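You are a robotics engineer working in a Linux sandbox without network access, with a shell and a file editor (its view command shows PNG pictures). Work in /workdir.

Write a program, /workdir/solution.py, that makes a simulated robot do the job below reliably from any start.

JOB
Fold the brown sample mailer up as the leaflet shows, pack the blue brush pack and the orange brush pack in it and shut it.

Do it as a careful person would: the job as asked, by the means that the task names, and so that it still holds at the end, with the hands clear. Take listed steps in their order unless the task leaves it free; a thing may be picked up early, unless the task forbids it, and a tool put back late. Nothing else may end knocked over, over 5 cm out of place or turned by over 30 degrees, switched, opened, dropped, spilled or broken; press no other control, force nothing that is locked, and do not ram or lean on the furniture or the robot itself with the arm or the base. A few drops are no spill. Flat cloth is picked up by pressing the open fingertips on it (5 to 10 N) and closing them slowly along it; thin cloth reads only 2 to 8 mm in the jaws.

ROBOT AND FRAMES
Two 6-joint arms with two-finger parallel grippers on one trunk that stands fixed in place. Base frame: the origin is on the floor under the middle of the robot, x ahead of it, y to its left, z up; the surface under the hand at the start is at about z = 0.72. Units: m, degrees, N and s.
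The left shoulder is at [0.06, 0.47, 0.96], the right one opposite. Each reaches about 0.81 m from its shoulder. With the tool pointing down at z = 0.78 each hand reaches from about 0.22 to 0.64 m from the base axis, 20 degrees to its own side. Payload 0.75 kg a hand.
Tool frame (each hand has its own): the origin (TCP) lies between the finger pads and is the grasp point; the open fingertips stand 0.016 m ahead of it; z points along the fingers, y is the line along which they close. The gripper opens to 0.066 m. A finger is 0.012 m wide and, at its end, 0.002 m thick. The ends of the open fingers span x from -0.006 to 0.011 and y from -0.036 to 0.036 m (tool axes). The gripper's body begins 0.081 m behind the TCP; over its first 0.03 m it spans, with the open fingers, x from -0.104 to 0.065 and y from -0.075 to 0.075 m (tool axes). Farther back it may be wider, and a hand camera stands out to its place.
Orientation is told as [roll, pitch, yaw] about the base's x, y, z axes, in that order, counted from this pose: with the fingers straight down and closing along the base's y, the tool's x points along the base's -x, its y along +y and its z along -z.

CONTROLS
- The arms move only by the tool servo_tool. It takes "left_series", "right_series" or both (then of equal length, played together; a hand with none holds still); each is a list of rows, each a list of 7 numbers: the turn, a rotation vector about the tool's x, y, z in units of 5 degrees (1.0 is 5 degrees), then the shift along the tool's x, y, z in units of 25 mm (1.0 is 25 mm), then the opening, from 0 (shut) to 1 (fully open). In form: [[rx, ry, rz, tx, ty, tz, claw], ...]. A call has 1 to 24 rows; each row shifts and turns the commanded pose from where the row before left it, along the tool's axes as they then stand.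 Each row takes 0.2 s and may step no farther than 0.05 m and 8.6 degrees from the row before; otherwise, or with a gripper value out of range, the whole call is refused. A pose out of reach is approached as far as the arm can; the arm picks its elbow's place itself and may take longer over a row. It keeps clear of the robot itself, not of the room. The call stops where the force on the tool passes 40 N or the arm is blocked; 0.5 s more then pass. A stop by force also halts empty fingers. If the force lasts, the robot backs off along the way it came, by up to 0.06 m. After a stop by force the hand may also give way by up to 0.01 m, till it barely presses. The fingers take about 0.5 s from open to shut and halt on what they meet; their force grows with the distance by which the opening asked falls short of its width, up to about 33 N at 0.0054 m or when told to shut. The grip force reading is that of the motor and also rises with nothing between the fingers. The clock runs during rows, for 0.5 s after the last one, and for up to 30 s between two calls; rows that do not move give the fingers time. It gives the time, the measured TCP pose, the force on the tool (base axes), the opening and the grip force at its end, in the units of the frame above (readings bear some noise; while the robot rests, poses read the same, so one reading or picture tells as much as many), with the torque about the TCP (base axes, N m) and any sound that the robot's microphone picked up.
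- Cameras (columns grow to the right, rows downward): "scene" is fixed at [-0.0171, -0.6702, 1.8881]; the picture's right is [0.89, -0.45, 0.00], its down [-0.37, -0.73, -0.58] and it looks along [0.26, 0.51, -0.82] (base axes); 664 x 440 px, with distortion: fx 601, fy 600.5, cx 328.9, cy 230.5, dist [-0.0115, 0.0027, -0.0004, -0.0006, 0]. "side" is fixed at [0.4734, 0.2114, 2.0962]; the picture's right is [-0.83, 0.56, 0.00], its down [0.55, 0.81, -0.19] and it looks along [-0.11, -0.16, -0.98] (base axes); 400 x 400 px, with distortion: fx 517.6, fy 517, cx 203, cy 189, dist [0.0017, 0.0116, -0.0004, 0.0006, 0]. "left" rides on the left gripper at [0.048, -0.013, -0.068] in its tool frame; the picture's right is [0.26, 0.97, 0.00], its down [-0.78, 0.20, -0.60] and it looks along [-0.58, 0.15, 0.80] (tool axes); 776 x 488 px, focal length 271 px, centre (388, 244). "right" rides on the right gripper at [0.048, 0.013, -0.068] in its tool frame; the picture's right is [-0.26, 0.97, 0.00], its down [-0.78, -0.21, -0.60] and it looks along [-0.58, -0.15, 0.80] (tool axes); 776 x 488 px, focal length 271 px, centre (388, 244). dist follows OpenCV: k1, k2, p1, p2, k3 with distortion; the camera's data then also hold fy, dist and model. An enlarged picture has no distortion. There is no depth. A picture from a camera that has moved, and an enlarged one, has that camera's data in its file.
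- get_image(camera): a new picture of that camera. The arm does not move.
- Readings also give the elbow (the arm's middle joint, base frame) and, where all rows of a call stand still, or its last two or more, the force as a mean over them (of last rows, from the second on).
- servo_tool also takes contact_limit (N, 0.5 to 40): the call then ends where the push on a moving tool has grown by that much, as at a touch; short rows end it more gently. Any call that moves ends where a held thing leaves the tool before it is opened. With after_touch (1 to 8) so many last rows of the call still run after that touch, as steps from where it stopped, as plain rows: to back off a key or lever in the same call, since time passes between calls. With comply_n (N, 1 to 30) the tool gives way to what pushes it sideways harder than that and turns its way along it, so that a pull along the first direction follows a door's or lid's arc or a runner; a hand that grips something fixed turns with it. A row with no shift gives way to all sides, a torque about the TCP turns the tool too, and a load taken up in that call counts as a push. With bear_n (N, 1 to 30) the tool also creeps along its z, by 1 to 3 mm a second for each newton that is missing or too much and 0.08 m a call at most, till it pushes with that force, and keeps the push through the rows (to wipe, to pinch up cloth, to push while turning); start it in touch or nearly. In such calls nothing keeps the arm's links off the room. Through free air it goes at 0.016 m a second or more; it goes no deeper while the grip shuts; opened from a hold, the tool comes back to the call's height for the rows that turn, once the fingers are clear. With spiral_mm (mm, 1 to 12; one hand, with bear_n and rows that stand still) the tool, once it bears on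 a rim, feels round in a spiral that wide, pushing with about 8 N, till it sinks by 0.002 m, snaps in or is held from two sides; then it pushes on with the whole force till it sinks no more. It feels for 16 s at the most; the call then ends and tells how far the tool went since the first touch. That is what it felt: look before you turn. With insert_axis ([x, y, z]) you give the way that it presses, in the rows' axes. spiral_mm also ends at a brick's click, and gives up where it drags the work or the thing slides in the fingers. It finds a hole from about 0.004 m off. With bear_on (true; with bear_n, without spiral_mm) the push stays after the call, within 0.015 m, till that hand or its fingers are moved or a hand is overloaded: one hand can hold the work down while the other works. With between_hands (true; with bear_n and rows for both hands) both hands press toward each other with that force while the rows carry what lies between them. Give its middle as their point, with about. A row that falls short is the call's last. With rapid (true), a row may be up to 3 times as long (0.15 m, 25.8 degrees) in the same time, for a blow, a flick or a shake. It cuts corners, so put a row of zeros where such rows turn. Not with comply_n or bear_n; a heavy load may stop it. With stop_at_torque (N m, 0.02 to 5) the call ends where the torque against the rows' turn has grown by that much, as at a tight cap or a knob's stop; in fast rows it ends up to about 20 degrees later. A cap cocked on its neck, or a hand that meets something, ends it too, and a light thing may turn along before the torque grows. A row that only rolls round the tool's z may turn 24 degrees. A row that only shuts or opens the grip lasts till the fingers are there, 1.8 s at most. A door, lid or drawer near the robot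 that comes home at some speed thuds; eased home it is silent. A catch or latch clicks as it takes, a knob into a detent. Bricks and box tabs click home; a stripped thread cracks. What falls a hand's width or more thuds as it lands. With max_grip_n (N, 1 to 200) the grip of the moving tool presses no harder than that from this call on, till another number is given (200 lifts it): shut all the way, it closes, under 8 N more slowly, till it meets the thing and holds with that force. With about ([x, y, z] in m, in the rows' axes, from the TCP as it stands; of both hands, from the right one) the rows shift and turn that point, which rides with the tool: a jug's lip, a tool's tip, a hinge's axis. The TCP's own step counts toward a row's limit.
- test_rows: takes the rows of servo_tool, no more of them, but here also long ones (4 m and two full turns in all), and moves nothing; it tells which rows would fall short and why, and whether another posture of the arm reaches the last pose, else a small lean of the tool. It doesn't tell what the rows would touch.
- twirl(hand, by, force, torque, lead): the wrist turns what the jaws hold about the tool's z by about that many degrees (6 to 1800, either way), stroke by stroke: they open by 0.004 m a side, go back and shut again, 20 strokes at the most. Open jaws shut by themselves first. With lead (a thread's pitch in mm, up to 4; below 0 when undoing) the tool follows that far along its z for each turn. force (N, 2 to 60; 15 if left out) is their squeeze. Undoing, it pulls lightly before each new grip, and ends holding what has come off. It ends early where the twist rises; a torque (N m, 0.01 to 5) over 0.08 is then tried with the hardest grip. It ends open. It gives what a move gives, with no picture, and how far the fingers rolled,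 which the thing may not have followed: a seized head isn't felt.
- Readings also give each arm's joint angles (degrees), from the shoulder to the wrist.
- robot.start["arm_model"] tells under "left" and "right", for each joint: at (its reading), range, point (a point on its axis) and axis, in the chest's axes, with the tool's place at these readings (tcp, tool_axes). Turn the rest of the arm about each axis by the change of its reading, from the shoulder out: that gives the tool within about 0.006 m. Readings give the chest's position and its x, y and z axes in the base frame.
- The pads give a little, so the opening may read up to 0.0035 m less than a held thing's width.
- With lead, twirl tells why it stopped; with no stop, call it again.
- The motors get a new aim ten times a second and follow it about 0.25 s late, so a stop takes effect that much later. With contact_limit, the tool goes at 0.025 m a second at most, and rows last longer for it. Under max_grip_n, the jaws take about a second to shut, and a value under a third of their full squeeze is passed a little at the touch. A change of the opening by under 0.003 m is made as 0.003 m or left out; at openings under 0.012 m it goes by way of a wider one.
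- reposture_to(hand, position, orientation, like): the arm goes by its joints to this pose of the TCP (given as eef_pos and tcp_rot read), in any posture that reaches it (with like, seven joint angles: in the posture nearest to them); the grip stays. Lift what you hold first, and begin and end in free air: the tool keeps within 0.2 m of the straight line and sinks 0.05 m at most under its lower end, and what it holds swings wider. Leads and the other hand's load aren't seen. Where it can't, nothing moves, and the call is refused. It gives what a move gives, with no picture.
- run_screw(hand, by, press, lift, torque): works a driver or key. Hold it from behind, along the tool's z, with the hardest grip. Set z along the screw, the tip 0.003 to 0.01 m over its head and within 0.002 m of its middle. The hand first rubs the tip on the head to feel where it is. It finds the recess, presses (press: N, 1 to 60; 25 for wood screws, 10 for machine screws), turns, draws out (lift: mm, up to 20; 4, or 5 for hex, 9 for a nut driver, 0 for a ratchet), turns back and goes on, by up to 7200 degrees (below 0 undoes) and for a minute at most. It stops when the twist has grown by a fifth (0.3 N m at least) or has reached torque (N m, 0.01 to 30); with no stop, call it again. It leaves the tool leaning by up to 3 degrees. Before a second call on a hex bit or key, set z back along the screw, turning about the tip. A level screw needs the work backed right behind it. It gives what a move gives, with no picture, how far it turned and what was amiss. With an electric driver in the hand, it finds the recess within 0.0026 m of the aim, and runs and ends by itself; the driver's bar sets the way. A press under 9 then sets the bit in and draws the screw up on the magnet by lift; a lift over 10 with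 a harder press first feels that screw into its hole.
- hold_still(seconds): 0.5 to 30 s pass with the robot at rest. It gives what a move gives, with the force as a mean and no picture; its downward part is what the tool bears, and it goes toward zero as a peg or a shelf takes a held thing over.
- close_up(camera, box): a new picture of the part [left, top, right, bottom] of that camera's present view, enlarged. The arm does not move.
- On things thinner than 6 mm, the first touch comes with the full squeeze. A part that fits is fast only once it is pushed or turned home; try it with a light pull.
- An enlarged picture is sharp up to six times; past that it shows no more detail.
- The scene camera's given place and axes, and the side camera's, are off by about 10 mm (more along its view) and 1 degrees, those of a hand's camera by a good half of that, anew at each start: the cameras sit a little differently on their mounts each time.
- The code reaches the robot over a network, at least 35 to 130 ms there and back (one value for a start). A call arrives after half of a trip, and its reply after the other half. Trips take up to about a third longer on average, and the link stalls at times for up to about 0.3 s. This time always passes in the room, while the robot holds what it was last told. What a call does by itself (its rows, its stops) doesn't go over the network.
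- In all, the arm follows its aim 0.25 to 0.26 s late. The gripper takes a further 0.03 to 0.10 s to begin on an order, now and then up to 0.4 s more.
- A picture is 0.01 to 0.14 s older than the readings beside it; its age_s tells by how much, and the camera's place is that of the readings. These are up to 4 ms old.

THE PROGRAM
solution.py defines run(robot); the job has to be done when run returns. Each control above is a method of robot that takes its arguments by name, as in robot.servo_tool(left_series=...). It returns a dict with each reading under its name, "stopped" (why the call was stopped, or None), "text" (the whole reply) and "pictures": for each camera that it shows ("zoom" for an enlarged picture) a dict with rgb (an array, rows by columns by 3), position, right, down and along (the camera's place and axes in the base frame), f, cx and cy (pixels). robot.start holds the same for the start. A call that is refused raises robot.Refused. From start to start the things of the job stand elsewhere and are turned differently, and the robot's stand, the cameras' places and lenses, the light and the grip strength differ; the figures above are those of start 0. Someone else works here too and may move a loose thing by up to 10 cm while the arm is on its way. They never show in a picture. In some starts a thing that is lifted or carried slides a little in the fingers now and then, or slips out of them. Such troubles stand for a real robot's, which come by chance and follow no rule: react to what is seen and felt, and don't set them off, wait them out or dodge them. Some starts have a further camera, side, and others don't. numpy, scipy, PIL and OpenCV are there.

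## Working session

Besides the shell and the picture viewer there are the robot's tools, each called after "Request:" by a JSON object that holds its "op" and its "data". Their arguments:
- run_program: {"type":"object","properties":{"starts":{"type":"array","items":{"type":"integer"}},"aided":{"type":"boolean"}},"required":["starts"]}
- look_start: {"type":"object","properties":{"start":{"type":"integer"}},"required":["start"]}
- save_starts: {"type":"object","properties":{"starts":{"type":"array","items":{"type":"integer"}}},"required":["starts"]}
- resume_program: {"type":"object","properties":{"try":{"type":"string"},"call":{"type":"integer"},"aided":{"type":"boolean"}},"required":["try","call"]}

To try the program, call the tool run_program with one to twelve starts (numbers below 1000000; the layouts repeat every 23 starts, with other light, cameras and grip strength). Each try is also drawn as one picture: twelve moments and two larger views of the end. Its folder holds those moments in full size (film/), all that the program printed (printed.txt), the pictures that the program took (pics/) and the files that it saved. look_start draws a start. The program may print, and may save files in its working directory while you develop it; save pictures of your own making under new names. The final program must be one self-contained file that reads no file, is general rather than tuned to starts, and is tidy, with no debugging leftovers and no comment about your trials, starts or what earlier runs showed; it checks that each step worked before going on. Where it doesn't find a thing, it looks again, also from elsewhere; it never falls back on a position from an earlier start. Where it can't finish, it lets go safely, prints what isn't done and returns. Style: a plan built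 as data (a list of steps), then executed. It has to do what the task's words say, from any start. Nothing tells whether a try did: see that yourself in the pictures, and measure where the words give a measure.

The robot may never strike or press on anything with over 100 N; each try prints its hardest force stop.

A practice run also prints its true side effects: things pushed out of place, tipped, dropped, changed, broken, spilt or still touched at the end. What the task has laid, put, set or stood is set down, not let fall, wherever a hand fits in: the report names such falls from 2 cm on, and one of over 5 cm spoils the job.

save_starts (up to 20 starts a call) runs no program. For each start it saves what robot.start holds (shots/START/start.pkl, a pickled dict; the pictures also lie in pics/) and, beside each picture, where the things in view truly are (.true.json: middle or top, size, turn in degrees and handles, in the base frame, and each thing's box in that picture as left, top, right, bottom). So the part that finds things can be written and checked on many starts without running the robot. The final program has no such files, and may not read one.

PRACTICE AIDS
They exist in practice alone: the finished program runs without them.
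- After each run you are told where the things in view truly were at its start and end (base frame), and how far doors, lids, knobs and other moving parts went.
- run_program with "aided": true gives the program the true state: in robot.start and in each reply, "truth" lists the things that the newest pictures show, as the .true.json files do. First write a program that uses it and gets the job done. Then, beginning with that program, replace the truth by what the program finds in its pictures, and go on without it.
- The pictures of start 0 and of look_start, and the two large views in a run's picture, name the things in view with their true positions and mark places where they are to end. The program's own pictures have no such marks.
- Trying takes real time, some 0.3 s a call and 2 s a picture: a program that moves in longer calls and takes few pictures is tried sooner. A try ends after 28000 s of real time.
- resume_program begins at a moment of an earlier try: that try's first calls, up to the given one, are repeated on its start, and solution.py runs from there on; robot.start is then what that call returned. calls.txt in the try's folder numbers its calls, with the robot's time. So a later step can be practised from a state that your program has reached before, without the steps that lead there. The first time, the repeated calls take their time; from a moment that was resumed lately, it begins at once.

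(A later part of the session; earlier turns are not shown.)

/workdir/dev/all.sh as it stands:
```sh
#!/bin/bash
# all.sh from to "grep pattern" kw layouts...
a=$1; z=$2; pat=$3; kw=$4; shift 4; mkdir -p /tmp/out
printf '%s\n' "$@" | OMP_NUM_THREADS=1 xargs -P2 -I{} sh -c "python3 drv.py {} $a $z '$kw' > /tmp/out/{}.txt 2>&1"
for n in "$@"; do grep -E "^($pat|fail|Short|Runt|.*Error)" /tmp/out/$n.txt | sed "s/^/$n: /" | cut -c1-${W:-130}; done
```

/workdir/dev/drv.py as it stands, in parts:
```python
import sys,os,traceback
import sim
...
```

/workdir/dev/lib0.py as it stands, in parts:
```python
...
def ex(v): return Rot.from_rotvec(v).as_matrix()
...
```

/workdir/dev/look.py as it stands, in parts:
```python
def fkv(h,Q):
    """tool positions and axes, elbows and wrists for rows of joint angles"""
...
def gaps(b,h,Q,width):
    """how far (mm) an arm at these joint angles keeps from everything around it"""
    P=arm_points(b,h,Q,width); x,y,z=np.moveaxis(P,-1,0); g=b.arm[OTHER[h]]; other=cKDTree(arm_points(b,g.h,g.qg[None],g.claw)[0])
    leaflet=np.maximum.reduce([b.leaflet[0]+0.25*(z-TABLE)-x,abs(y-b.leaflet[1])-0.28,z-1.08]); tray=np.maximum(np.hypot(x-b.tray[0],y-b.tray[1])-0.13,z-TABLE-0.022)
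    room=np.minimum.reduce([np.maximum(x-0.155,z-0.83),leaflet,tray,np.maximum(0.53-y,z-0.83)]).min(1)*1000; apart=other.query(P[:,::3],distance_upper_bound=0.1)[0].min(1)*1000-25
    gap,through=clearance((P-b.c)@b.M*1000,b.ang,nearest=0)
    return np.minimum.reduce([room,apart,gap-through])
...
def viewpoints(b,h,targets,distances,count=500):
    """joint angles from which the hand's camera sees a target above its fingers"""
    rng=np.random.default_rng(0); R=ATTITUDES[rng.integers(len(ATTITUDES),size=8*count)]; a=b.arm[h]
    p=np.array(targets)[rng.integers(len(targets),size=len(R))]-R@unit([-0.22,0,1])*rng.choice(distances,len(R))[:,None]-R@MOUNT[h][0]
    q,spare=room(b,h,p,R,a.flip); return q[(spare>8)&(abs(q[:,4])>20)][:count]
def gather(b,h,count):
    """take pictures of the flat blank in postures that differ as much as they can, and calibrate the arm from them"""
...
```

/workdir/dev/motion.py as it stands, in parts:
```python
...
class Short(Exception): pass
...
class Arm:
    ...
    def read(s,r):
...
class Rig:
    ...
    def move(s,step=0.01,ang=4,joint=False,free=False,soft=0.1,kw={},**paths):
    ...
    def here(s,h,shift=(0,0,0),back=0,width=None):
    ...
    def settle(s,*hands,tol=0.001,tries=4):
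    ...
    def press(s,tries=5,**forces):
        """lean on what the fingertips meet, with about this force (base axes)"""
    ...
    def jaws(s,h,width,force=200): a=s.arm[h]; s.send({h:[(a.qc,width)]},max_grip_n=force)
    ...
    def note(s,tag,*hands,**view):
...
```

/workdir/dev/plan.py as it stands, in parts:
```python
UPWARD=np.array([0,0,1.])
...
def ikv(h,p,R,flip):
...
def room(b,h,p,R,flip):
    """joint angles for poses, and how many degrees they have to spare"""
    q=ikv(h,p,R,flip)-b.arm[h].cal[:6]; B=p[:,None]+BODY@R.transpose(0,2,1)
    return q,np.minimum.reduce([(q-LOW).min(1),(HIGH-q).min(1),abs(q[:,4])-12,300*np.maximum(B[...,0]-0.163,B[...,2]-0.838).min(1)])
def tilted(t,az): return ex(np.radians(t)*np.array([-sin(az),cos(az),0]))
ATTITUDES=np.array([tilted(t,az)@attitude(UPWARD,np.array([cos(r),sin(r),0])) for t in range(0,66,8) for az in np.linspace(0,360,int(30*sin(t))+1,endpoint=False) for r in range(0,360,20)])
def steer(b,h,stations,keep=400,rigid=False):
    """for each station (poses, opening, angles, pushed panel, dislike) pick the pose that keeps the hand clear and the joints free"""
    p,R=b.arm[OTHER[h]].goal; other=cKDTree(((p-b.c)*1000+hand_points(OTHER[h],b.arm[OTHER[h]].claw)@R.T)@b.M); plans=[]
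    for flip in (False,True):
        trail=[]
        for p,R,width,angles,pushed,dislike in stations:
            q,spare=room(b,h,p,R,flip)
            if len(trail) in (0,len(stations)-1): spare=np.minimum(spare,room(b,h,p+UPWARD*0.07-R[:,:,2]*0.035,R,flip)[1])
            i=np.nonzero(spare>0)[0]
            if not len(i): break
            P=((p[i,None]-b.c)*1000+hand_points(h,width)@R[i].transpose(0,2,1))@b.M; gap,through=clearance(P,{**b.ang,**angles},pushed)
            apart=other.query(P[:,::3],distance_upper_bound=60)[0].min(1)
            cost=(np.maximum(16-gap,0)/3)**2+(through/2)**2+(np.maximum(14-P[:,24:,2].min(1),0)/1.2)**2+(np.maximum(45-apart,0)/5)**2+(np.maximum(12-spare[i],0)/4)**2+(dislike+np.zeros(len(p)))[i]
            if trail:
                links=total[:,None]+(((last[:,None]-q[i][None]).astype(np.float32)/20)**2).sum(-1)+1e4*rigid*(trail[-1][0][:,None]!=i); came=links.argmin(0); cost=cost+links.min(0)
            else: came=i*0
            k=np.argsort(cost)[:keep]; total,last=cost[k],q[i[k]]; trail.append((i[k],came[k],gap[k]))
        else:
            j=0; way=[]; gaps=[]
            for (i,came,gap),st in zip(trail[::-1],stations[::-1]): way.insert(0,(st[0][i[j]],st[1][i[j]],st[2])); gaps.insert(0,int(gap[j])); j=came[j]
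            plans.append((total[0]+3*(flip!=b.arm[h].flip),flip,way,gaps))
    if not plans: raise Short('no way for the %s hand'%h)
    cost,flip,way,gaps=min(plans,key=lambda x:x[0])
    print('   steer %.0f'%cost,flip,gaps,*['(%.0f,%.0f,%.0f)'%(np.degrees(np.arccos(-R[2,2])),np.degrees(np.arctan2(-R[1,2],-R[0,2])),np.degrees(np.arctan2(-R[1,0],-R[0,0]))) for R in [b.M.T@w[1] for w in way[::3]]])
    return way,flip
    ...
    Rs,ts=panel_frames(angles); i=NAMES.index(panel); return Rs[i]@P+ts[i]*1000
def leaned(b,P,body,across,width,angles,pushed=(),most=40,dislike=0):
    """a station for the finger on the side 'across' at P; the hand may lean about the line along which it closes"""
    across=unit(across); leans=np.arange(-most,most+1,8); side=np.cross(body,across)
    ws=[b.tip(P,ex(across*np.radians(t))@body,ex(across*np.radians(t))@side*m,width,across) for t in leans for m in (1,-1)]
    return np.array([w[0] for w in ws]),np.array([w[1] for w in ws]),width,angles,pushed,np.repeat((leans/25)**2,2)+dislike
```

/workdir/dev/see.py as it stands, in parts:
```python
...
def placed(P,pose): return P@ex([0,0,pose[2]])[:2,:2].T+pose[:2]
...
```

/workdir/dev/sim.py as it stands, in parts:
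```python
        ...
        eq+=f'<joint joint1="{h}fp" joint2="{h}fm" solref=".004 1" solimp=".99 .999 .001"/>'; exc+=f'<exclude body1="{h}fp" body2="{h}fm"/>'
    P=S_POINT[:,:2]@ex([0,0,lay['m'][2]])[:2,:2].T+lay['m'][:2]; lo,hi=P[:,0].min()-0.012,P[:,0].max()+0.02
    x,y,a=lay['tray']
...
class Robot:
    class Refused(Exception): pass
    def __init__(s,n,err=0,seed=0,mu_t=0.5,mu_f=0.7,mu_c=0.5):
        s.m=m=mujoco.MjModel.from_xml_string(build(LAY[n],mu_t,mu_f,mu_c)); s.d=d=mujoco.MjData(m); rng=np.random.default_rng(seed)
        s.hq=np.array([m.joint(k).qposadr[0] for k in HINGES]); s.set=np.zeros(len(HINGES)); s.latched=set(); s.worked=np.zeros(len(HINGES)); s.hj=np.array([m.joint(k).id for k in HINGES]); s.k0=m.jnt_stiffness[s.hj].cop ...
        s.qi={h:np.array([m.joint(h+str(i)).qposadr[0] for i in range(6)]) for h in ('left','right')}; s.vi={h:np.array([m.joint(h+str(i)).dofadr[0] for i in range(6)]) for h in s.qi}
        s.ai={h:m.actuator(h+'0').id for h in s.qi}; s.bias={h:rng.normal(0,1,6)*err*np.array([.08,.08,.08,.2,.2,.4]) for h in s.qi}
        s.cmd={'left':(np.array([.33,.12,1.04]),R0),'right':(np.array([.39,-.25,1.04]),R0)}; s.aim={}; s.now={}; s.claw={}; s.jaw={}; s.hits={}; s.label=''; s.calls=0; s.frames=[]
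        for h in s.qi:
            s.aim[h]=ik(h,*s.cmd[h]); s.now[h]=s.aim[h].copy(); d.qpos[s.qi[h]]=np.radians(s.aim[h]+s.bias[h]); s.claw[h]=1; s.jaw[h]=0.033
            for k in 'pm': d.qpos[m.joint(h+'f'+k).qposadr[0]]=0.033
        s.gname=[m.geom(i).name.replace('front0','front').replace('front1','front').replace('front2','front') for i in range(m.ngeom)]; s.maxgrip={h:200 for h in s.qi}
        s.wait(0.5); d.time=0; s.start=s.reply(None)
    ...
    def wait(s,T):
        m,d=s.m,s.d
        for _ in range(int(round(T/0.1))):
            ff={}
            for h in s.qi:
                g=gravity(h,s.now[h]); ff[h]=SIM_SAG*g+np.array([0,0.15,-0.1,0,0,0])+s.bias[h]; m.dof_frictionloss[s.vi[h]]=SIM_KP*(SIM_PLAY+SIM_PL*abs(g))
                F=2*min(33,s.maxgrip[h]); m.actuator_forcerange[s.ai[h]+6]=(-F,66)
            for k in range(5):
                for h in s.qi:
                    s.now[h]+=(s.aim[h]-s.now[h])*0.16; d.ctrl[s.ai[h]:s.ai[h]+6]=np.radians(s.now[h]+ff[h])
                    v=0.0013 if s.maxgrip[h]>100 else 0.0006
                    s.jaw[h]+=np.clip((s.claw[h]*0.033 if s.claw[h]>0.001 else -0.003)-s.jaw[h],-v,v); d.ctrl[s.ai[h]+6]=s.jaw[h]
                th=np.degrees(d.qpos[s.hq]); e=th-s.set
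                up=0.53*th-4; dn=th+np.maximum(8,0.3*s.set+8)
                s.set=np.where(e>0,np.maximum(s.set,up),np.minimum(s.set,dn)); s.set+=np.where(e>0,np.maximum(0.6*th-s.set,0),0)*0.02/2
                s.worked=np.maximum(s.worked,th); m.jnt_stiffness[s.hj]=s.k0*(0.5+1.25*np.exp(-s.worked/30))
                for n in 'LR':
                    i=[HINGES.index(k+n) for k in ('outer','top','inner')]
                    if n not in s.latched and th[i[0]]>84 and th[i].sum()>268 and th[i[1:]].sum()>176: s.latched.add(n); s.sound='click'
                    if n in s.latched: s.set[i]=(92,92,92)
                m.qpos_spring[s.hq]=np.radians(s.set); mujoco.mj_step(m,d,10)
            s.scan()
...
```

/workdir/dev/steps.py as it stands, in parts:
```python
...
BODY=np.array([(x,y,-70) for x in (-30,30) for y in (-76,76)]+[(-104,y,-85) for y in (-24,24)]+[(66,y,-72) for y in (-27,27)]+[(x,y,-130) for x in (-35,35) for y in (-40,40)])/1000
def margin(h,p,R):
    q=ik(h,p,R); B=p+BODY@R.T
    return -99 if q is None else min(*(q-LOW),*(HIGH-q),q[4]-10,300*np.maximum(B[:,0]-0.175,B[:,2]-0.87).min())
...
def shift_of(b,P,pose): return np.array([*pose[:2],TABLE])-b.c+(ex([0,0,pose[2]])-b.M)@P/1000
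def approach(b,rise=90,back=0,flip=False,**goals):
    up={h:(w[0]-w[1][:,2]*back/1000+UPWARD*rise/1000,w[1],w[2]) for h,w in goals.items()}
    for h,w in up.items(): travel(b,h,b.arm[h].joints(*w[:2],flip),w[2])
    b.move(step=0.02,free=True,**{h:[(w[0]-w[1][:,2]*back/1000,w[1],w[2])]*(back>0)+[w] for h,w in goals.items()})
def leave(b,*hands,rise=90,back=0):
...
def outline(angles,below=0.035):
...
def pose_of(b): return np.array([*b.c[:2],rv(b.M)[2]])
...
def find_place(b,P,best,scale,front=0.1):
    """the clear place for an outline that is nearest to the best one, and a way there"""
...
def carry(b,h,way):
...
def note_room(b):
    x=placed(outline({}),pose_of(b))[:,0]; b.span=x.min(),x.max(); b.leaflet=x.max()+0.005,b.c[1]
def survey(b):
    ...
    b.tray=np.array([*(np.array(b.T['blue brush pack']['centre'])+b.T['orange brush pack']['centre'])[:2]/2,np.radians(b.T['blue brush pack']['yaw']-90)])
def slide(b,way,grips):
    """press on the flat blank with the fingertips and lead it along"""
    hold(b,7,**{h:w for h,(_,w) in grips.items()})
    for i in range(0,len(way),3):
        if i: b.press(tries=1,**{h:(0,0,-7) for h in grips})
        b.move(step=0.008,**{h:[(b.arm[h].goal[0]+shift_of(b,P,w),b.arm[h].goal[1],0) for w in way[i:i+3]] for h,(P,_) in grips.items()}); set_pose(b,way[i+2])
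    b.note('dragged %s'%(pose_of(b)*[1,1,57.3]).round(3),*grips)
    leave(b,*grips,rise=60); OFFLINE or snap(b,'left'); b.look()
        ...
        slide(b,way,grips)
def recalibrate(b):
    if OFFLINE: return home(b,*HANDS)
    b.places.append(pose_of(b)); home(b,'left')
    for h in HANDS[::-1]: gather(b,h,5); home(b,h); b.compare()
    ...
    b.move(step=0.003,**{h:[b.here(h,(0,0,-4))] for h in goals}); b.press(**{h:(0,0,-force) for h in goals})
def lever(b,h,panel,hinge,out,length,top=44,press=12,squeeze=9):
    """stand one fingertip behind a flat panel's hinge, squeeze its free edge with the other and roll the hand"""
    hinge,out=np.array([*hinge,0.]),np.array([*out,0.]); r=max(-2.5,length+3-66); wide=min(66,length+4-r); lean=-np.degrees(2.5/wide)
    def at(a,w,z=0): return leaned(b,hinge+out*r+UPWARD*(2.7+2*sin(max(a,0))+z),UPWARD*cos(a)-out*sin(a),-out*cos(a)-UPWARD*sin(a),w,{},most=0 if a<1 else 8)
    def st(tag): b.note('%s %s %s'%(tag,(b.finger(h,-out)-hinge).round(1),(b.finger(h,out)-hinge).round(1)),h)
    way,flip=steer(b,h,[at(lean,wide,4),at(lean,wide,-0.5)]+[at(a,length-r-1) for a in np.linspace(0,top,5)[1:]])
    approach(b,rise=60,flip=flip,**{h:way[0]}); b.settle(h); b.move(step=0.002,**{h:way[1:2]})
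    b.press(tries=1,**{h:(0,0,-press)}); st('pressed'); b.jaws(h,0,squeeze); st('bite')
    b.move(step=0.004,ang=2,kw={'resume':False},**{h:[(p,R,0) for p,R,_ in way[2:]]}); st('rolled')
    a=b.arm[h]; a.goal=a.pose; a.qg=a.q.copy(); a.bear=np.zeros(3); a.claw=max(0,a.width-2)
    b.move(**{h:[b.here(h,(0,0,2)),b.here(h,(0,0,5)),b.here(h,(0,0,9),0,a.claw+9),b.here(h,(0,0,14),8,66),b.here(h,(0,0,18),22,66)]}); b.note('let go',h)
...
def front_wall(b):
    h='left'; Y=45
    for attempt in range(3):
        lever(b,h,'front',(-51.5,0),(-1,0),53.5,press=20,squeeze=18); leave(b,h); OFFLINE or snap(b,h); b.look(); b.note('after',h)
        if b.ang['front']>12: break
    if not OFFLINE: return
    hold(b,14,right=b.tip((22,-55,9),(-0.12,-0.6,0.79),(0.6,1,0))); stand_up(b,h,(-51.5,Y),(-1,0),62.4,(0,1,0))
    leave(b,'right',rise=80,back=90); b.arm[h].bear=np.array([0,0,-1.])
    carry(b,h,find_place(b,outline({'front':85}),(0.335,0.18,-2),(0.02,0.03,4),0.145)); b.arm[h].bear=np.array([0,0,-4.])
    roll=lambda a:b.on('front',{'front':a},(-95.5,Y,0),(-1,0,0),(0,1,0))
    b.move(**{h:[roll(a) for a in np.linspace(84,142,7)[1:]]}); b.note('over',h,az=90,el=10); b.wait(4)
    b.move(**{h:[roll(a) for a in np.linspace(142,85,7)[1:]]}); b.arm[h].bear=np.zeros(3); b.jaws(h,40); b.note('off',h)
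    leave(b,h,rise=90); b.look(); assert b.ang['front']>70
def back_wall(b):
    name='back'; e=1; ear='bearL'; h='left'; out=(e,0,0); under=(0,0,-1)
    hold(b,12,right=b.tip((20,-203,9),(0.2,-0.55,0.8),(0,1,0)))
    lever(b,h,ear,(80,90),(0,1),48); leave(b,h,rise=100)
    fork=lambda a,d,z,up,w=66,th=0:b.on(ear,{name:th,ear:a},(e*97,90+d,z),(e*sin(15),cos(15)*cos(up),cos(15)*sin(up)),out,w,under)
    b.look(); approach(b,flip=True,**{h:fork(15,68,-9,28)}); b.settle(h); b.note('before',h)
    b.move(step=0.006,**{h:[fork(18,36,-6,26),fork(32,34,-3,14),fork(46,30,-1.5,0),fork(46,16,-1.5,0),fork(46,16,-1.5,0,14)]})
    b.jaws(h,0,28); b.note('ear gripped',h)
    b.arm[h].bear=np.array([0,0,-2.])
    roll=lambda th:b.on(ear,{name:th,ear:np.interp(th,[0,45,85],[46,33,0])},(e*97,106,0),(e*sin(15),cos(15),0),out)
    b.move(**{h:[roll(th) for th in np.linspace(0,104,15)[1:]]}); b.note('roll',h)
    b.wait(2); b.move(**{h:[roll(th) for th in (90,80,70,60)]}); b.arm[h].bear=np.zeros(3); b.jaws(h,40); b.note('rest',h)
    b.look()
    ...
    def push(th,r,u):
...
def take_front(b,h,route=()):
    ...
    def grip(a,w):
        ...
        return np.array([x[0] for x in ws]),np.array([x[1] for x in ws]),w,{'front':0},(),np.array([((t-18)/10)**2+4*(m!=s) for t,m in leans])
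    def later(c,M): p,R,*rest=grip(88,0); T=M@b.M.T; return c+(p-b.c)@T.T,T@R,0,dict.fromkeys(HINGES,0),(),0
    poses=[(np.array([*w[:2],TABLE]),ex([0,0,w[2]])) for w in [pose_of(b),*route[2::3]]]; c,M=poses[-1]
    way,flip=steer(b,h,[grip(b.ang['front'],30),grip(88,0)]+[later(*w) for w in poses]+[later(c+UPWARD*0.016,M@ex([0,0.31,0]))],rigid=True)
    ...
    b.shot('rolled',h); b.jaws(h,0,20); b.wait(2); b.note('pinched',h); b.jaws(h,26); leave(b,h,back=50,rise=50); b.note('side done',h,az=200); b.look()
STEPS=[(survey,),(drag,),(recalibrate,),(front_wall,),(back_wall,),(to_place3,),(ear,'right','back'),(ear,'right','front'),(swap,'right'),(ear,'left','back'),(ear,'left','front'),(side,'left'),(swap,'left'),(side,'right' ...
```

```bash
cd /workdir/dev && cp steps.py steps_old1.py && python3 - <<'E'
import re
s=open('plan.py').read()
s=s.replace("""    q=ikv(h,p,R,flip)-b.arm[h].cal[:6]; B=p[:,None]+BODY@R.transpose(0,2,1)
    return q,np.minimum.reduce([(q-LOW).min(1),(HIGH-q).min(1),abs(q[:,4])-12,300*np.maximum(B[...,0]-0.163,B[...,2]-0.838).min(1)])""",
"""    q=ikv(h,p,R,flip)-b.arm[h].cal[:6]; p,R=fkv(h,q)[:2]; B=p[:,None]+BODY@R.transpose(0,2,1)
    return q,np.minimum.reduce([(q-LOW).min(1),(HIGH-q).min(1),abs(q[:,4])-12,600*np.maximum(B[...,0]-0.179,B[...,2]-0.855).min(1)])""")
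open('plan.py','w').write(s)
s=open('look.py').read()
s=s.replace("np.maximum(x-0.155,z-0.83)","np.maximum(x-0.16,z-0.835)")
open('look.py','w').write(s)
s=open('sim.py').read()
s=s.replace("mu_f=0.7","mu_f=0.5").replace("F=2*min(33,s.maxgrip[h])","F=min(45,s.maxgrip[h])")
s=s.replace("hi+.045","hi+.047").replace("P[:,0].max()+0.02","P[:,0].max()+0.025")
s=s.replace("        return q\n    def servo_tool","""        B=p+np.array([(x,y,-70) for x in (-30,30) for y in (-76,76)]+[(66,0,-72),(-104,0,-110)])@R.T/1000
        if np.maximum(B[:,0]-0.174,B[:,2]-0.85).min()<0: raise RuntimeError(f'{h} meets the body')
        return q
    def servo_tool""")
open('sim.py','w').write(s)
s=open('steps.py').read()
a,z=s.index('def margin('),s.index('def approach(')
s=s[:a]+s[z:]
a,z=s.index('def slide('),s.index('def recalibrate(')
s=s[:a]+s[z:]
a,z=s.index('def lever('),s.index('def back_wall(')
s=s[:a]+'''def astride(b,hinge,out,r,a,w,z=0,most=8):
    """a station with one fingertip behind a hinge and the hand rolled away from the panel"""
    hinge,out=np.array([*hinge,0.]),np.array([*out,0.])
    return leaned(b,hinge+out*r+UPWARD*(2.7+2*sin(max(a,0))+z),UPWARD*cos(a)-out*sin(a),-out*cos(a)-UPWARD*sin(a),w,dict.fromkeys(('front','fearL','fearR'),0),most=most,scale=8)
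def unbite(b,h):
    a=b.arm[h]; a.goal=a.pose; a.qg=a.q.copy(); a.bear=np.zeros(3); a.claw=max(0,a.width-2)
    b.move(**{h:[b.here(h,(0,0,2)),b.here(h,(0,0,5)),b.here(h,(0,0,9),0,min(66,a.claw+9)),b.here(h,(0,0,14),8,66),b.here(h,(0,0,18),22,66)]}); b.note('let go',h)
def lever(b,h,hinge,out,length,top=48,most=8):
    """stand one fingertip behind a flat panel's hinge, squeeze its free edge with the other and roll the hand"""
    r=-2.5; wide=length+4-r; lean=-np.degrees(2.5/wide); at=lambda *v:astride(b,hinge,out,r,*v,most=most)
    way,flip=steer(b,h,[at(lean,wide,5),at(lean,wide,-0.5)]+[at(a,length-r-1) for a in np.linspace(0,top,5)[1:]],rigid=True)
    approach(b,rise=60,flip=flip,**{h:way[0]}); b.settle(h); b.move(step=0.002,**{h:way[1:2]})
    b.press(tries=1,**{h:(0,0,-20)}); b.note('pressed',h); b.jaws(h,0,18); b.note('bite',h)
    b.move(step=0.004,ang=2,kw={'resume':False},**{h:[(p,R,0) for p,R,_ in way[2:]]}); b.note('rolled',h); b.wait(2); unbite(b,h)
def crimp(b,h,hinge,out,length,top=40,most=8):
    """close the jaws astride a lifted panel till it stands pinched between them"""
    a=b.arm[h]; r=-2; rolls=np.linspace(0,top,5); wide=min(66,length*cos(b.ang['front'])+10)
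    way,flip=steer(b,h,[astride(b,hinge,out,r,0,wide,z,most) for z in (35,5)]+[astride(b,hinge,out,r,t,wide,0,most) for t in rolls],rigid=True)
    approach(b,rise=40,flip=flip,**{h:way[0]}); b.move(free=True,**{h:way[1:2]}); b.settle(h); b.move(step=0.002,**{h:way[2:3]}); b.press(tries=1,**{h:(0,0,-8)}); b.note('pressed',h)
    def opened(w,width): p,R,_=w; return p-R[:,1]*np.sign(R[:,1]@b.M@[*out,0])*(wide-width)/2000,R,width
    for w in way[2:]:
        while True:
            was=a.width; b.move(step=0.004,ang=3,kw={'resume':False,'max_grip_n':25},**{h:[opened(w,max(0,was-9))]}); b.note('crimp',h)
            if a.width<6: b.jaws(h,0); b.move(**{h:[opened(way[2],0)]}); return True
            if a.width>was-3: break
    b.wait(2); unbite(b,h); return False
def nudge(b,h,far):
    """push the flat blank away from the robot by its thumb notch"""
    at=lambda X,z:leaned(b,np.array([X,0,z]),np.array([sin(24),0,cos(24)]),np.array([0,1.,0]),0,{},most=8)
    way,flip=steer(b,h,[at(-115,8),at(-115,1),at(-109+far,1)],rigid=True)
    approach(b,rise=60,flip=flip,**{h:way[0]}); b.settle(h,tol=0.002); b.move(step=0.003,**{h:way[1:2]}); b.press(tries=1,**{h:(0,0,-3)}); b.note('down',h)
    b.move(step=0.004,**{h:[b.here(h,(6+far,0,0))]}); b.note('nudged',h); b.move(**{h:[b.here(h,(-3,0,4))]}); leave(b,h,rise=60); b.c=b.c+b.M[:,0]*far/1000; look(b,h)
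def look(b,h): b.look()
def front_wall(b):
    h='left'; Y=42; notch=(-51.5,0),(-1,0)
    for attempt in range(2):
        p,R=astride(b,*notch,-2.5,-2.5,60)[:2]; spare=room(b,h,p,R,False)[1].max()
        if spare<3: nudge(b,h,12)
    for attempt in range(6):
        if b.ang['front']<14: lever(b,h,*notch,53.5,most=24)
        elif crimp(b,h,(-51.5,Y),(-1,0),62.4,most=24): break
        leave(b,h,rise=50); look(b,h)
    else: raise Short('front wall')
    b.note('pinched',h,az=90,el=10); b.arm[h].bear=np.array([0,0,-1.])
    carry(b,h,find_place(b,outline({'front':85}),(0.335,0.18,-2),(0.02,0.03,4),0.145)); b.arm[h].bear=np.array([0,0,-4.])
    way,_=steer(b,h,[astride(b,(-51.5,Y),(-1,0),-1,t,0,2,24) for t in (0,14,28,42)],flips=[b.arm[h].flip])
    b.move(**{h:way}); b.note('over',h,az=90,el=10); b.wait(4)
    b.move(**{h:way[-2::-1]}); b.arm[h].bear=np.zeros(3); b.move(**{h:[b.here(h,(-12,0,3),width=40)]}); b.note('off',h)
    leave(b,h,rise=110); look(b,h); assert b.ang['front']>65
'''+s[z:]
s=s.replace("lever(b,h,ear,(80,90),(0,1),48)","lever(b,h,(80,90),(0,1),48,44)").replace("(survey,),(drag,),(recalibrate,),(front_wall,),","(survey,),(front_wall,),")
open('steps.py','w').write(s)
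s=open('plan.py').read()
s=s.replace("keep=400,rigid=False)","keep=400,rigid=False,flips=(False,True))").replace("for flip in (False,True):","for flip in flips:").replace("most=40,dislike=0)","most=40,dislike=0,scale=25)").replace("(leans/25)","(leans/scale)")
open('plan.py','w').write(s)
E
python3 drv.py 21 0 2; python3 drv.py 8 0 2
```

```text
== 0 survey t=0 calls=1
== 1 front_wall t=5 calls=5
   steer 9 False [19, 12, 12] (32,0,-180)
down l[-115    0    3] F[ 1  0 15] w0  |m [0 0] -0 t0 L.tipp>table:8 L.tipm>table:8
nudged l[-101    0    4] F[-3  0  6] w0  |m [10  0] 0 t0 L.tipp>table:5 L.tipm>table:6 L.tipp>front:6 L.tipm>front:9
   steer 5 False [19, 12, 12] (32,0,0)
down l[-115    0    3] F[ 0 -1  7] w0  |m [0 0] -0 t0 L.tipp>front:2 L.tipm>front:3 L.tipp>table:5 L.tipm>table:5
nudged l[-101   -1    4] F[-3  0  6] w0  |m [10  0] 0 t0 L.tipp>table:4 L.tipm>table:3 L.tipp>front:7 L.tipm>front:3
Traceback (most recent call last):
  File "/workdir/dev/drv.py", line 12, in <module>
    print('==',i,STEPS[i][0].__name__,*STEPS[i][1:],'t=%.0f calls=%d'%(r.d.time,r.calls)); STEPS[i][0](b,*STEPS[i][1:])
                                                                                           ~~~~~~~~~~~^^^^^^^^^^^^^^^^^
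  File "steps", line 93, in front_wall
  File "steps", line 64, in lever
  File "plan", line 58, in steer
Short: no way for the left hand

fail l[-110    1   67] F[0 0 0] w0 r[ -97 -455  329] F[0 0 0] w66  |m [0 0] 0 t0 L.tipp>front:3 L.tipm>front:2
== 0 survey t=0 calls=1
== 1 front_wall t=5 calls=5
   steer 9 False [26, 21, 22, 18, 14, 10] (2,-180,90) (24,-0,90)
pressed l[-79   0   1] F[ 0 -1 19] w60  |m [0 0] -0 t0 L.tipm>floor:18 L.tipp>table:1
bite l[-78   0   1] F[-2  2 31] w55  |m [0 0] 0 t0 L.tipm>floor:30 L.tipp>front:10
rolled l[-69   0  23] F[-2  0 18] w50 front=51 |m [0 0] 0 t0 L.tipm>floor:22 L.tipp>front:17 L.tipm>front:13
let go l[-53   0  55] F[0 0 0] w66 front=28 |m [3 0] -0 t0 L.tipm>floor:1 L.tipp>front:17 L.tipm>front:11
   steer 4 False [59, 29, 24, 22, 20, 17, 13] (0,-180,-90) (10,0,-90) (40,-0,-90)
pressed l[-82  42   3] F[0 0 7] w65  |m [0 0] -0 t0 L.tipp>floor:7
crimp l[-79  42   3] F[-2  1 10] w56  |m [0 0] 0 t0 L.tipp>floor:9 L.tipp>front:4
crimp l[-75  42   3] F[-2  1 10] w47 front=40 |m [0 0] -0 t0 L.tipp>front:7 L.finm>front:3 L.tipp>floor:6
crimp l[-70  42   3] F[-2  1 10] w38 front=51 |m [0 0] -0 t0 L.tipp>floor:7 L.tipp>front:4 L.finm>front:4
crimp l[-65  43   3] F[-2  1  9] w29 front=60 |m [0 0] -0 t0 L.tipp>floor:20 L.tipp>front:15 L.finm>front:2
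crimp l[-61  43   3] F[-2  1 10] w20 front=69 |m [0 0] -0 t0 L.tipp>floor:9 L.tipp>front:5 L.finm>front:2
crimp l[-56  43   3] F[-2  1 10] w11 front=78 |m [0 0] -0 t0 L.tipp>floor:14 L.tipp>front:6 L.finm>front:2
crimp l[-52  43   3] F[-2  1 10] w3 front=90 |m [-1  0] -0 t0 L.tipp>floor:13 L.tipp>front:10 L.finm>front:2 L.tipm>front:5
pinched l[-51  43   3] F[-5  0 11] w3  |m [0 0] -0 t0 L.tipp>floor:13 L.tipp>front:26 L.tipm>front:26
carried to [0.365 0.19  0.   ] l[-50  42   3] F[0 1 1] w3  |m [2 0] 0 t0 L.tipp>floor:24 L.tipp>front:52 L.tipm>front:45
   steer 5 False [26, 23, 19, 14] (0,-180,90) (42,-0,90)
Traceback (most recent call last):
  File "/workdir/dev/drv.py", line 12, in <module>
    print('==',i,STEPS[i][0].__name__,*STEPS[i][1:],'t=%.0f calls=%d'%(r.d.time,r.calls)); STEPS[i][0](b,*STEPS[i][1:])
                                                                                           ~~~~~~~~~~~^^^^^^^^^^^^^^^^^
  File "steps", line 100, in front_wall
  File "motion", line 83, in move
  File "motion", line 27, in joints
Short: left joint limit [  43.   28.  121.   -0.   31. -172.]

fail l[-50  42   3] F[0 1 1] w3 r[ -20 -492  329] F[0 0 0] w66  |m [2 0] 0 t0 
```

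```bash
cd /workdir/dev && python3 - <<'E'
s=open('plan.py').read()
s=s.replace("keep=400,rigid=False,flips=(False,True))","keep=400,rigid=False,holding=False)").replace("for flip in flips:","for flip in [b.arm[h].flip] if holding else (False,True):")
s=s.replace("            else: came=i*0\n","            else: came=i*0; cost=cost+holding*(((b.arm[h].qg-q[i])/3)**2).sum(-1)\n")
s=s.replace("if len(trail) in (0,len(stations)-1): spare","if len(trail) in (0,len(stations)-1) and not holding: spare")
s+='''def carried(b,station,route):
    """the stations that one becomes as the mailer follows a route"""
    p,R=station[:2]
    return [(c+(p-b.c)@b.M@M.T,M@b.M.T@R,0,dict.fromkeys(HINGES,0),(),0) for M,c in map(turned,route)]
'''
open('plan.py','w').write(s)
s=open('steps.py').read()
s=s.replace("""def crimp(b,h,hinge,out,length,top=40,most=8):""","""def crimp(b,h,hinge,out,length,route,top=40,most=8):""")
s=s.replace("""[astride(b,hinge,out,r,t,wide,0,most) for t in rolls],rigid=True)
""","""[astride(b,hinge,out,r,t,wide,0,most) for t in rolls]+carried(b,astride(b,hinge,out,r,0,0,0,most),route[2::3])+carried(b,astride(b,hinge,out,r,42,0,0,most),route[-1:]),rigid=True)
""").replace("for w in way[2:]:\n        while","for w in way[2:7]:\n        while")
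s=s.replace("""    for attempt in range(2):
        p,R=astride(b,*notch,-2.5,-2.5,60)[:2]; spare=room(b,h,p,R,False)[1].max()
        if spare<3: nudge(b,h,12)
""","""    for attempt in range(3):
        p,R=astride(b,*notch,-2.5,-2.5,60,most=8)[:2]; lack=0.181-(p[:,None]+BODY@R.transpose(0,2,1))[...,0].min(1).max()
        if lack>0: nudge(b,h,min(1000*lack+4,18))
    b.span=b.span[0],max(b.span[1],placed(outline({}),pose_of(b))[:,0].max()); route=lambda:find_place(b,outline({'front':85}),(0.335,0.18,-2),(0.02,0.03,4),0.145)
""")
s=s.replace("62.4,most=24)","62.4,route(),most=24)").replace("carry(b,h,find_place(b,outline({'front':85}),(0.335,0.18,-2),(0.02,0.03,4),0.145))","carry(b,h,route())").replace("flips=[b.arm[h].flip]","holding=True")
s=s.replace("b.span=x.min(),x.max(); b.leaflet=x.max()+0.005,b.c[1]","b.span=x.min(),x.max()+0.008; b.leaflet=x.max()+0.015,b.c[1]")
s=s.replace("""    def later(c,M): p,R,*rest=grip(88,0); T=M@b.M.T; return c+(p-b.c)@T.T,T@R,0,dict.fromkeys(HINGES,0),(),0
""","""    def later(c,M): p,R,*rest=grip(88,0); T=M@b.M.T; return c+(p-b.c)@T.T,T@R,0,dict.fromkeys(HINGES,0),(),0
""")
open('steps.py','w').write(s)
E
time ./all.sh 0 2 "carried|off|   steer [0-9][0-9]" "err=1,mu_f=0.55" $(seq 0 22)
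```

```text
0:    steer 21 False [26, 21, 22, 18, 14, 10] (2,180,-90) (24,-0,-90)
0:    steer 249 False [52, 22, 17, 15, 13, 10, 7, 17, 17, 1] (24,-90,-90) (26,-69,-94) (46,-35,-106) (47,-64,-137)
0: carried to [ 0.335  0.18  -2.   ] l[-43  29  11] F[ 2 -5 11] w3 front=88 fearR=-54 |m [ 9 -9] 0 t0 L.tipp>front:25 L.tipm>front
0:    steer 16 False [19, 21, 19, 14] (24,-90,-90) (42,-0,-90)
0: Short: force
0: fail l[-46  40  13] F[ 0  3 14] w3 r[  27 -482  329] F[0 0 0] w66 front=91 outerL=-1 fearR=3 bearR=3 wingR=3 outerR=4 topR=1 |m
1:    steer 31 False [59, 29, 24, 22, 20, 17, 13, 24, 24, 12] (0,-180,-90) (10,-0,-90) (40,-0,-90) (42,10,-80)
1: carried to [ 0.335  0.18  -2.   ] l[-50  42   3] F[6 0 2] w2  |m [2 0] 0 t0 L.tipp>floor:33 L.tipp>front:33 L.tipm>front:30
1: off l[-62  42   8] F[0 0 0] w40 front=77 back=0 |m [0 4] 0 t0 L.tipp>floor:101 L.tipp>front:126 L.tipm>front:48
2:    steer 15 False [26, 21, 22, 18, 14, 10] (2,180,-90) (24,0,-90)
2:    steer 30 False [59, 29, 24, 22, 20, 17, 13, 24, 24, 12] (nan,-180,-90) (10,0,-90) (40,0,-90) (42,20,-70)
2: carried to [ 0.335  0.24  -2.   ] l[-49  42   3] F[-1  1  1] w3  |m [2 0] 0 t0 L.tipp>floor:26 L.tipp>front:34 L.tipm>front:40
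2: off l[-62  42   8] F[0 0 0] w40 front=77 |m [0 4] 0 t0 L.tipp>floor:105 L.tipp>front:130 L.tipm>front:50
3:    steer 23 False [26, 21, 22, 18, 14, 10] (2,-180,-90) (24,0,-90)
3:    steer 41 False [59, 29, 24, 22, 20, 17, 13, 24, 24, 12] (0,-180,-90) (10,-0,-90) (40,-0,-90) (42,-2,-92)
3: carried to [ 0.335  0.23  -2.   ] l[-49  42   3] F[0 1 2] w3  |m [2 1] 0 t0 L.tipp>floor:10 L.tipp>front:38 L.tipm>front:40
3: off l[-62  42   8] F[0 0 0] w40 front=77 back=0 |m [0 4] 0 t0 L.tipp>floor:103 L.tipp>front:128 L.tipm>front:44
4:    steer 29 False [59, 29, 24, 22, 20, 17, 13, 24, 24, 12] (0,-180,90) (10,0,90) (40,-0,90) (42,-24,66)
4: carried to [ 0.335  0.18  -2.   ] l[-49  42   3] F[-4  0 -1] w2 front=89 |m [ 2 -1] -0 t0 L.tipm>floor:75 L.tipp>front:48 L.tip
4: off l[-62  42   8] F[0 0 0] w40 front=76 back=0 |m [0 3] 0 t0 L.tipm>floor:124 L.tipp>front:35 L.tipm>front:135 L.finp>front:0
5:    steer 24 False [26, 21, 22, 18, 14, 10] (2,180,90) (24,-0,90)
5:    steer 30 False [59, 29, 24, 22, 20, 17, 13, 24, 24, 12] (0,-180,90) (10,0,90) (40,0,90) (42,15,105)
5: carried to [ 0.335  0.18  -2.   ] l[-48  42   3] F[-1  0 -1] w2  |m [3 0] 0 t0 L.tipm>floor:13 L.tipp>front:27 L.tipm>front:34
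5: off l[-62  42   8] F[0 0 0] w40 front=76 back=0 |m [0 3] 0 t0 L.tipm>floor:132 L.tipp>front:47 L.finp>front:1 L.tipm>front:138
6:    steer 32 False [59, 29, 24, 22, 20, 17, 13, 24, 24, 12] (0,-180,-90) (10,-0,-90) (40,-0,-90) (42,34,-56)
6: carried to [ 0.335  0.18  -2.   ] l[-49  41   3] F[7 0 3] w1  |m [ 2 -1] -0 t0 L.tipp>floor:57 L.tipp>front:67 L.tipm>front:30
6: off l[-62  42   8] F[0 0 0] w40 front=77 back=0 |m [0 4] 0 t0 L.tipp>floor:103 L.tipp>front:128 L.tipm>front:40
7:    steer 20 False [26, 21, 22, 18, 14, 10] (2,180,90) (24,0,90)
7: Short: force
7: fail l[-78   0   2] F[-4  2 13] w49 r[  96 -503  329] F[0 0 0] w66  |m [2 0] 0 t0 L.tipp>table:22 L.tipm>floor:24 L.tipp>front:
8:    steer 31 False [59, 29, 24, 22, 20, 17, 13, 24, 24, 24, 24, 12] (0,-180,90) (10,0,90) (40,0,90) (0,-180,73)
8: carried to [0.365 0.19  0.   ] l[-49  42   3] F[-1  0  1] w3  |m [ 2 -1] 0 t0 L.tipm>floor:31 L.tipp>front:43 L.tipm>front:50
8: off l[-62  42   8] F[0 0 0] w40 front=76 back=0 |m [0 3] 0 t0 L.tipm>floor:123 L.tipp>front:34 L.tipm>front:133
9:    steer 29 False [59, 29, 24, 22, 20, 17, 13, 24, 24, 12] (0,-180,-90) (10,-0,-90) (40,0,-90) (42,2,-88)
9: carried to [ 0.335  0.18  -2.   ] l[-49  42   3] F[-6  0 -2] w1 front=89 |m [ 2 -1] 0 t0 L.tipp>floor:17 L.tipp>front:33 L.tipm
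9: off l[-62  42   8] F[0 0 0] w40 front=77 back=0 |m [0 4] 0 t0 L.tipp>floor:92 L.tipp>front:118 L.tipm>front:45
10:    steer 23 False [26, 21, 22, 18, 14, 10] (2,-180,-90) (24,-0,-90)
10:    steer 51 False [59, 29, 24, 22, 20, 17, 13, 24, 24, 12] (0,-180,-90) (10,-0,-90) (40,-0,-90) (42,-10,-100)
10: carried to [ 0.335  0.18  -2.   ] l[-49  42   3] F[4 0 2] w2  |m [3 0] 0 t0 L.tipp>floor:72 L.tipp>front:83 L.tipm>front:47
10: off l[-62  42   8] F[0 0 0] w40 front=77 back=0 |m [0 4] 0 t0 L.tipp>floor:103 L.tipp>front:128 L.tipm>front:48
11:    steer 23 False [26, 21, 22, 18, 14, 10] (2,180,90) (24,-0,90)
11:    steer 30 False [59, 29, 24, 22, 20, 17, 13, 24, 24, 12] (0,-180,90) (10,0,90) (40,0,90) (42,11,101)
11: carried to [ 0.335  0.2   -2.   ] l[-49  41   3] F[-3  0  1] w2  |m [ 2 -1] -0 t0 L.tipm>floor:74 L.tipp>front:48 L.tipm>front
11: off l[-62  42   8] F[0 0 0] w40 front=76 back=0 |m [0 4] 0 t0 L.tipm>floor:147 L.tipp>front:46 L.finp>front:1 L.tipm>front:145
12:    steer 31 False [59, 29, 24, 22, 20, 17, 13, 24, 24, 12] (0,-180,-90) (10,-0,-90) (40,0,-90) (42,-33,-123)
12: carried to [ 0.335  0.18  -2.   ] l[-49  42   3] F[7 0 3] w1  |m [3 0] 0 t0 L.tipp>front:60 L.tipm>front:29 L.tipp>floor:51
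12: off l[-62  42   8] F[0 0 0] w40 front=76 back=0 |m [0 4] 0 t0 L.tipp>floor:116 L.tipp>front:131 L.tipm>front:47
13:    steer 28 False [59, 29, 24, 22, 20, 17, 13, 24, 24, 12] (0,-180,-90) (10,0,-90) (40,-0,-90) (42,-28,-118)
13: carried to [ 0.335  0.18  -2.   ] l[-49  42   3] F[-1  0  1] w3  |m [2 0] 0 t0 L.tipp>floor:12 L.tipp>front:28 L.tipm>front:25
13: off l[-62  42   8] F[0 0 0] w40 front=77 back=0 |m [0 4] 0 t0 L.tipp>floor:101 L.tipp>front:126 L.tipm>front:51
14:    steer 30 False [59, 29, 24, 22, 20, 17, 13, 24, 24, 12] (0,-180,90) (10,0,90) (40,-0,90) (42,-3,87)
14: carried to [ 0.335  0.18  -2.   ] l[-49  41   3] F[-1  0 -1] w2  |m [ 2 -1] 0 t0 L.tipm>floor:20 L.tipp>front:43 L.tipm>front:
14: off l[-62  42   8] F[0 0 0] w40 front=76 back=0 |m [0 3] 0 t0 L.tipm>floor:121 L.tipp>front:54 L.tipm>front:131 L.finp>front:0
15:    steer 10 False [26, 21, 22, 18, 14, 10] (2,-180,-90) (24,0,-90)
15:    steer 28 False [59, 29, 24, 22, 20, 17, 13, 24, 24, 12] (0,-180,-90) (10,-0,-90) (40,-0,-90) (42,1,-89)
15: carried to [ 0.335  0.18  -2.   ] l[-49  43   3] F[2 1 3] w3  |m [2 1] 0 t0 L.tipp>floor:22 L.tipp>front:51 L.tipm>front:44
15: off l[-62  42   8] F[0 0 0] w40 front=77 back=0 |m [0 4] -0 t0 L.tipp>floor:103 L.tipp>front:128 L.tipm>front:40
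16:    steer 25 False [26, 21, 22, 18, 14, 10] (2,-180,-90) (24,0,-90)
16:    steer 119 False [55, 25, 20, 18, 15, 12, 9, 20, 20, 7] (16,-90,-90) (19,-59,-93) (43,-24,-100) (44,-41,-119)
16: carried to [ 0.335  0.18  -2.   ] l[-49  40   4] F[ 1 -1  3] w3  |m [ 3 -2] 0 t0 L.tipp>floor:28 L.tipp>front:28 L.tipm>front:
16:    steer 10 False [22, 21, 19, 14] (16,-90,-90) (42,-0,-90)
16: off l[-62  42   8] F[0 0 0] w40 front=77 back=0 |m [1 3] 0 t0 L.tipp>floor:149 L.tipp>front:160 L.tipm>front:50
17:    steer 29 False [59, 29, 24, 22, 20, 17, 13, 24, 24, 12] (0,-180,90) (10,0,90) (40,0,90) (42,-20,70)
17: carried to [ 0.345  0.18  -2.   ] l[-49  42   3] F[4 0 2] w2  |m [3 0] 0 t0 L.tipm>floor:80 L.tipp>front:51 L.tipm>front:92
17: off l[-62  42   8] F[0 0 0] w40 front=77 back=0 |m [0 3] -0 t0 L.tipm>floor:180 L.tipp>front:56 L.finp>front:5 L.tipm>front:19
18:    steer 27 False [59, 29, 24, 22, 20, 17, 13, 24, 24, 12] (0,-180,-90) (10,0,-90) (40,-0,-90) (42,-3,-93)
18: carried to [ 0.335  0.18  -2.   ] l[-49  43   3] F[2 1 3] w3  |m [3 1] 0 t0 L.tipp>floor:10 L.tipp>front:31 L.tipm>front:25
18: off l[-62  42   8] F[0 0 0] w40 front=77 back=0 |m [0 4] 0 t0 L.tipp>floor:104 L.tipp>front:129 L.tipm>front:57
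19:    steer 30 False [59, 29, 24, 22, 20, 17, 13, 24, 24, 12] (0,-180,90) (10,-0,90) (40,-0,90) (42,-6,84)
19: carried to [ 0.335  0.18  -2.   ] l[-49  41   3] F[5 0 2] w1  |m [ 2 -2] -0 t0 L.tipm>floor:26 L.tipp>front:34 L.tipm>front:32
19: off l[-62  42   8] F[0 0 0] w40 front=77 back=0 |m [0 3] 0 t0 L.tipm>floor:150 L.tipp>front:45 L.finp>front:2 L.tipm>front:148
20:    steer 17 False [26, 21, 22, 18, 14, 10] (2,180,-90) (24,0,-90)
20:    steer 32 False [59, 29, 24, 22, 20, 17, 13, 24, 24, 12] (0,-180,-90) (10,-0,-90) (40,-0,-90) (42,20,-70)
20: carried to [0.335 0.21  0.   ] l[-49  42   3] F[ 5 -1  2] w2  |m [3 0] 0 t0 L.tipp>floor:7 L.tipp>front:34 L.tipm>front:26
20: off l[-62  42   8] F[0 0 0] w40 front=77 back=0 |m [0 5] 0 t0 L.tipp>floor:97 L.tipp>front:122 L.tipm>front:36
21:    steer 56 False [22, 16, 17, 14, 11, 7] (16,-98,-89) (29,-35,-97)
21:    steer 40339 True [59, 29, 24, 22, 20, 17, 13, 22, 22, 11] (0,-180,90) (10,0,-90) (40,0,-90) (43,-4,-101)
21: Short: left joint limit [  54.   20.  122. -171.  -38.  -23.]
21: fail l[ -11 -156  269] F[0 0 0] w66 r[-103 -456  329] F[0 0 0] w66  |m [0 0] -0 t0 tuck>leaflet:0
22:    steer 29 False [59, 29, 24, 22, 20, 17, 13, 24, 24, 24, 24, 12] (0,-180,-90) (10,-0,-90) (40,-0,-90) (0,-180,-97)
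22: carried to [  0.325   0.2   -12.001] l[-50  43   3] F[-1  1  2] w3  |m [2 1] 0 t0 L.tipp>floor:74 L.tipp>front:87 L.tipm>front
22: off l[-62  42   8] F[0 0 0] w40 front=77 back=0 |m [0 4] 0 t0 L.tipp>floor:101 L.tipp>front:127 L.tipm>front:55
real	3m0.132s
user	5m51.026s
sys	0m2.011s
```

```bash
cd /workdir/dev && python3 - <<'E'
s=open('steps.py').read()
s=s.replace("""    def opened(w,width): p,R,_=w; return p-R[:,1]*np.sign(R[:,1]@b.M@[*out,0])*(wide-width)/2000,R,width""",
"""    def opened(w,width): p,R,_=w; return p-R[:,1]*np.sign(R[:,1]@b.M@[*out,0])*(wide-width)/2000-R[:,2]*np.interp(width,[5,30],[0.013,0]),R,width""")
s=s.replace("was=a.width; b.move(step=0.004,ang=3,kw","was=a.width; a.bear=UPWARD*-np.interp(was,[30,40],[0,8]); b.move(step=0.004,ang=3,kw")
s=s.replace("h='left'; Y=42; notch","h='left'; Y=-42 if pose_of(b)[2]>0 else 42; notch")
s=s.replace("""        p,R=astride(b,*notch,-2.5,-2.5,60,most=8)[:2]; lack=0.181-(p[:,None]+BODY@R.transpose(0,2,1))[...,0].min(1).max()
""","""        lack=max(0.181-(p[:,None]+BODY@R.transpose(0,2,1))[...,0].min(1).max() for p,R,*_ in (astride(b,*notch,-2.5,-2.5,60),astride(b,(-51.5,Y),(-1,0),-2,0,66)))
""")
s=s.replace("62.4,route(),most=24)","62.4,route(),most=8)").replace("53.5,most=24)","53.5,most=16)")
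s=s.replace("""    way,_=steer(b,h,[astride(b,(-51.5,Y),(-1,0),-1,t,0,2,24) for t in (0,14,28,42)],holding=True)
""","""    p,R=b.arm[h].goal; pivot=b.c+b.M@[-0.0515,0,0.00135]; way=[(pivot+T@(p-pivot),T@R,0) for T in (ex(b.M[:,1]*np.radians(t)) for t in (0,15,30,45))]
""")
s=s.replace("b.here(h,(-12,0,3),width=40)","b.here(h,(-12,0,0),width=40)")
open('steps.py','w').write(s)
E
time W=150 ./all.sh 0 2 "off|   steer [0-9][0-9][0-9]" "err=1,mu_f=0.55" 0 7 16 21 3 12 8 6
```

```text
0: off l[-61 -42  16] F[0 0 0] w40 front=78 back=0 |m [0 0] 0 t0 L.tipp>floor:54 L.tipp>front:82 L.tipm>front:45
7: Short: force
7: fail l[-78   0   2] F[-4  2 13] w49 r[  96 -503  329] F[0 0 0] w66  |m [2 0] 0 t0 L.tipp>table:22 L.tipm>floor:24 L.tipp>front:11 L.tipm>front:14
16: off l[-61 -42  16] F[0 0 0] w40 front=78 back=1 |m [ 0 -1] 0 t0 L.tipp>floor:60 L.tipp>front:86 L.tipm>front:46 L.finm>front:0
21: off l[-61 -42  16] F[0 0 0] w40 front=79 back=1 |m [0 1] 0 t0 tuck>leaflet:7 L.tipp>floor:48 L.tipp>front:73 L.tipm>front:35
3: off l[-61 -42  16] F[0 0 0] w40 front=78 back=0 |m [ 0 -1] 0 t0 L.tipp>floor:59 L.tipp>front:77 L.tipm>front:31
12: off l[-61 -42  16] F[0 0 0] w40 front=78 back=1 |m [0 0] 0 t0 L.tipp>floor:59 L.tipp>front:83 L.tipm>front:28
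8: off l[-61 -42  16] F[0 0 0] w40 front=79 back=0 |m [ 0 -2] 0 t0 L.tipm>floor:85 L.tipp>front:47 L.tipm>front:110
6: off l[-61  42  16] F[0 0 0] w40 front=78 back=1 |m [0 5] 0 t0 L.tipp>floor:99 L.tipp>front:120 L.tipm>front:52
real	1m6.485s
user	1m59.909s
sys	0m0.772s
```

```bash
cd /workdir/dev && sed -n 8,22p /tmp/out/12.txt | cut -c1-170
```

```text
   steer 27 False [59, 29, 24, 22, 20, 17, 13, 24, 24, 12] (0,-180,-90) (10,-0,-90) (40,0,-90) (42,-33,-123)
pressed l[-82 -42   3] F[0 0 8] w65  |m [0 0] -0 t0 L.tipp>floor:8
crimp l[-78 -42   3] F[-1  0 11] w56  |m [0 0] -0 t0 L.tipp>floor:11
crimp l[-74 -42   3] F[-1  0 12] w48 front=40 |m [0 0] 0 t0 L.tipp>floor:12 L.finm>front:2
crimp l[-69 -42   3] F[-1  0 14] w39 front=50 |m [0 0] 0 t0 L.tipp>floor:15 L.finm>front:2
crimp l[-65 -42   3] F[-1  0 15] w30 front=60 |m [0 0] 0 t0 L.tipp>floor:15 L.finm>front:2
crimp l[-61 -42   8] F[0 0 0] w21 front=66 back=2 |m [0 0] 0 t2 L.tipp>floor:14 L.finm>front:2 L.tipp>front:1
crimp l[-56 -42  12] F[-1  0  0] w12 front=72 back=4 |m [0 0] 0 t4 L.tipp>front:1 L.finm>front:2
crimp l[-52 -42  16] F[-1  0  0] w4 front=80 back=6 |m [0 0] 0 t6 L.tipp>front:4 L.finm>front:2 L.tipm>front:4
pinched l[-48 -42  17] F[6 1 2] w1 front=82 back=8 |m [3 0] 0 t7 L.tipp>front:48 L.tipm>front:26 L.tipp>floor:41
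carried to [ 0.335  0.18  -2.   ] l[-49 -42  16] F[6 1 2] w1  |m [2 0] 0 t6 L.tipp>front:47 L.tipm>front:25 L.tipp>floor:40
over l[-39 -42  10] F[-2  0  4] w3 front=131 back=3 |m [10  0] 0 t3 L.tipp>front:118 L.tipm>front:46 L.tipp>floor:93
off l[-61 -42  16] F[0 0 0] w40 front=78 back=1 |m [0 0] 0 t0 L.tipp>floor:59 L.tipp>front:83 L.tipm>front:28
```

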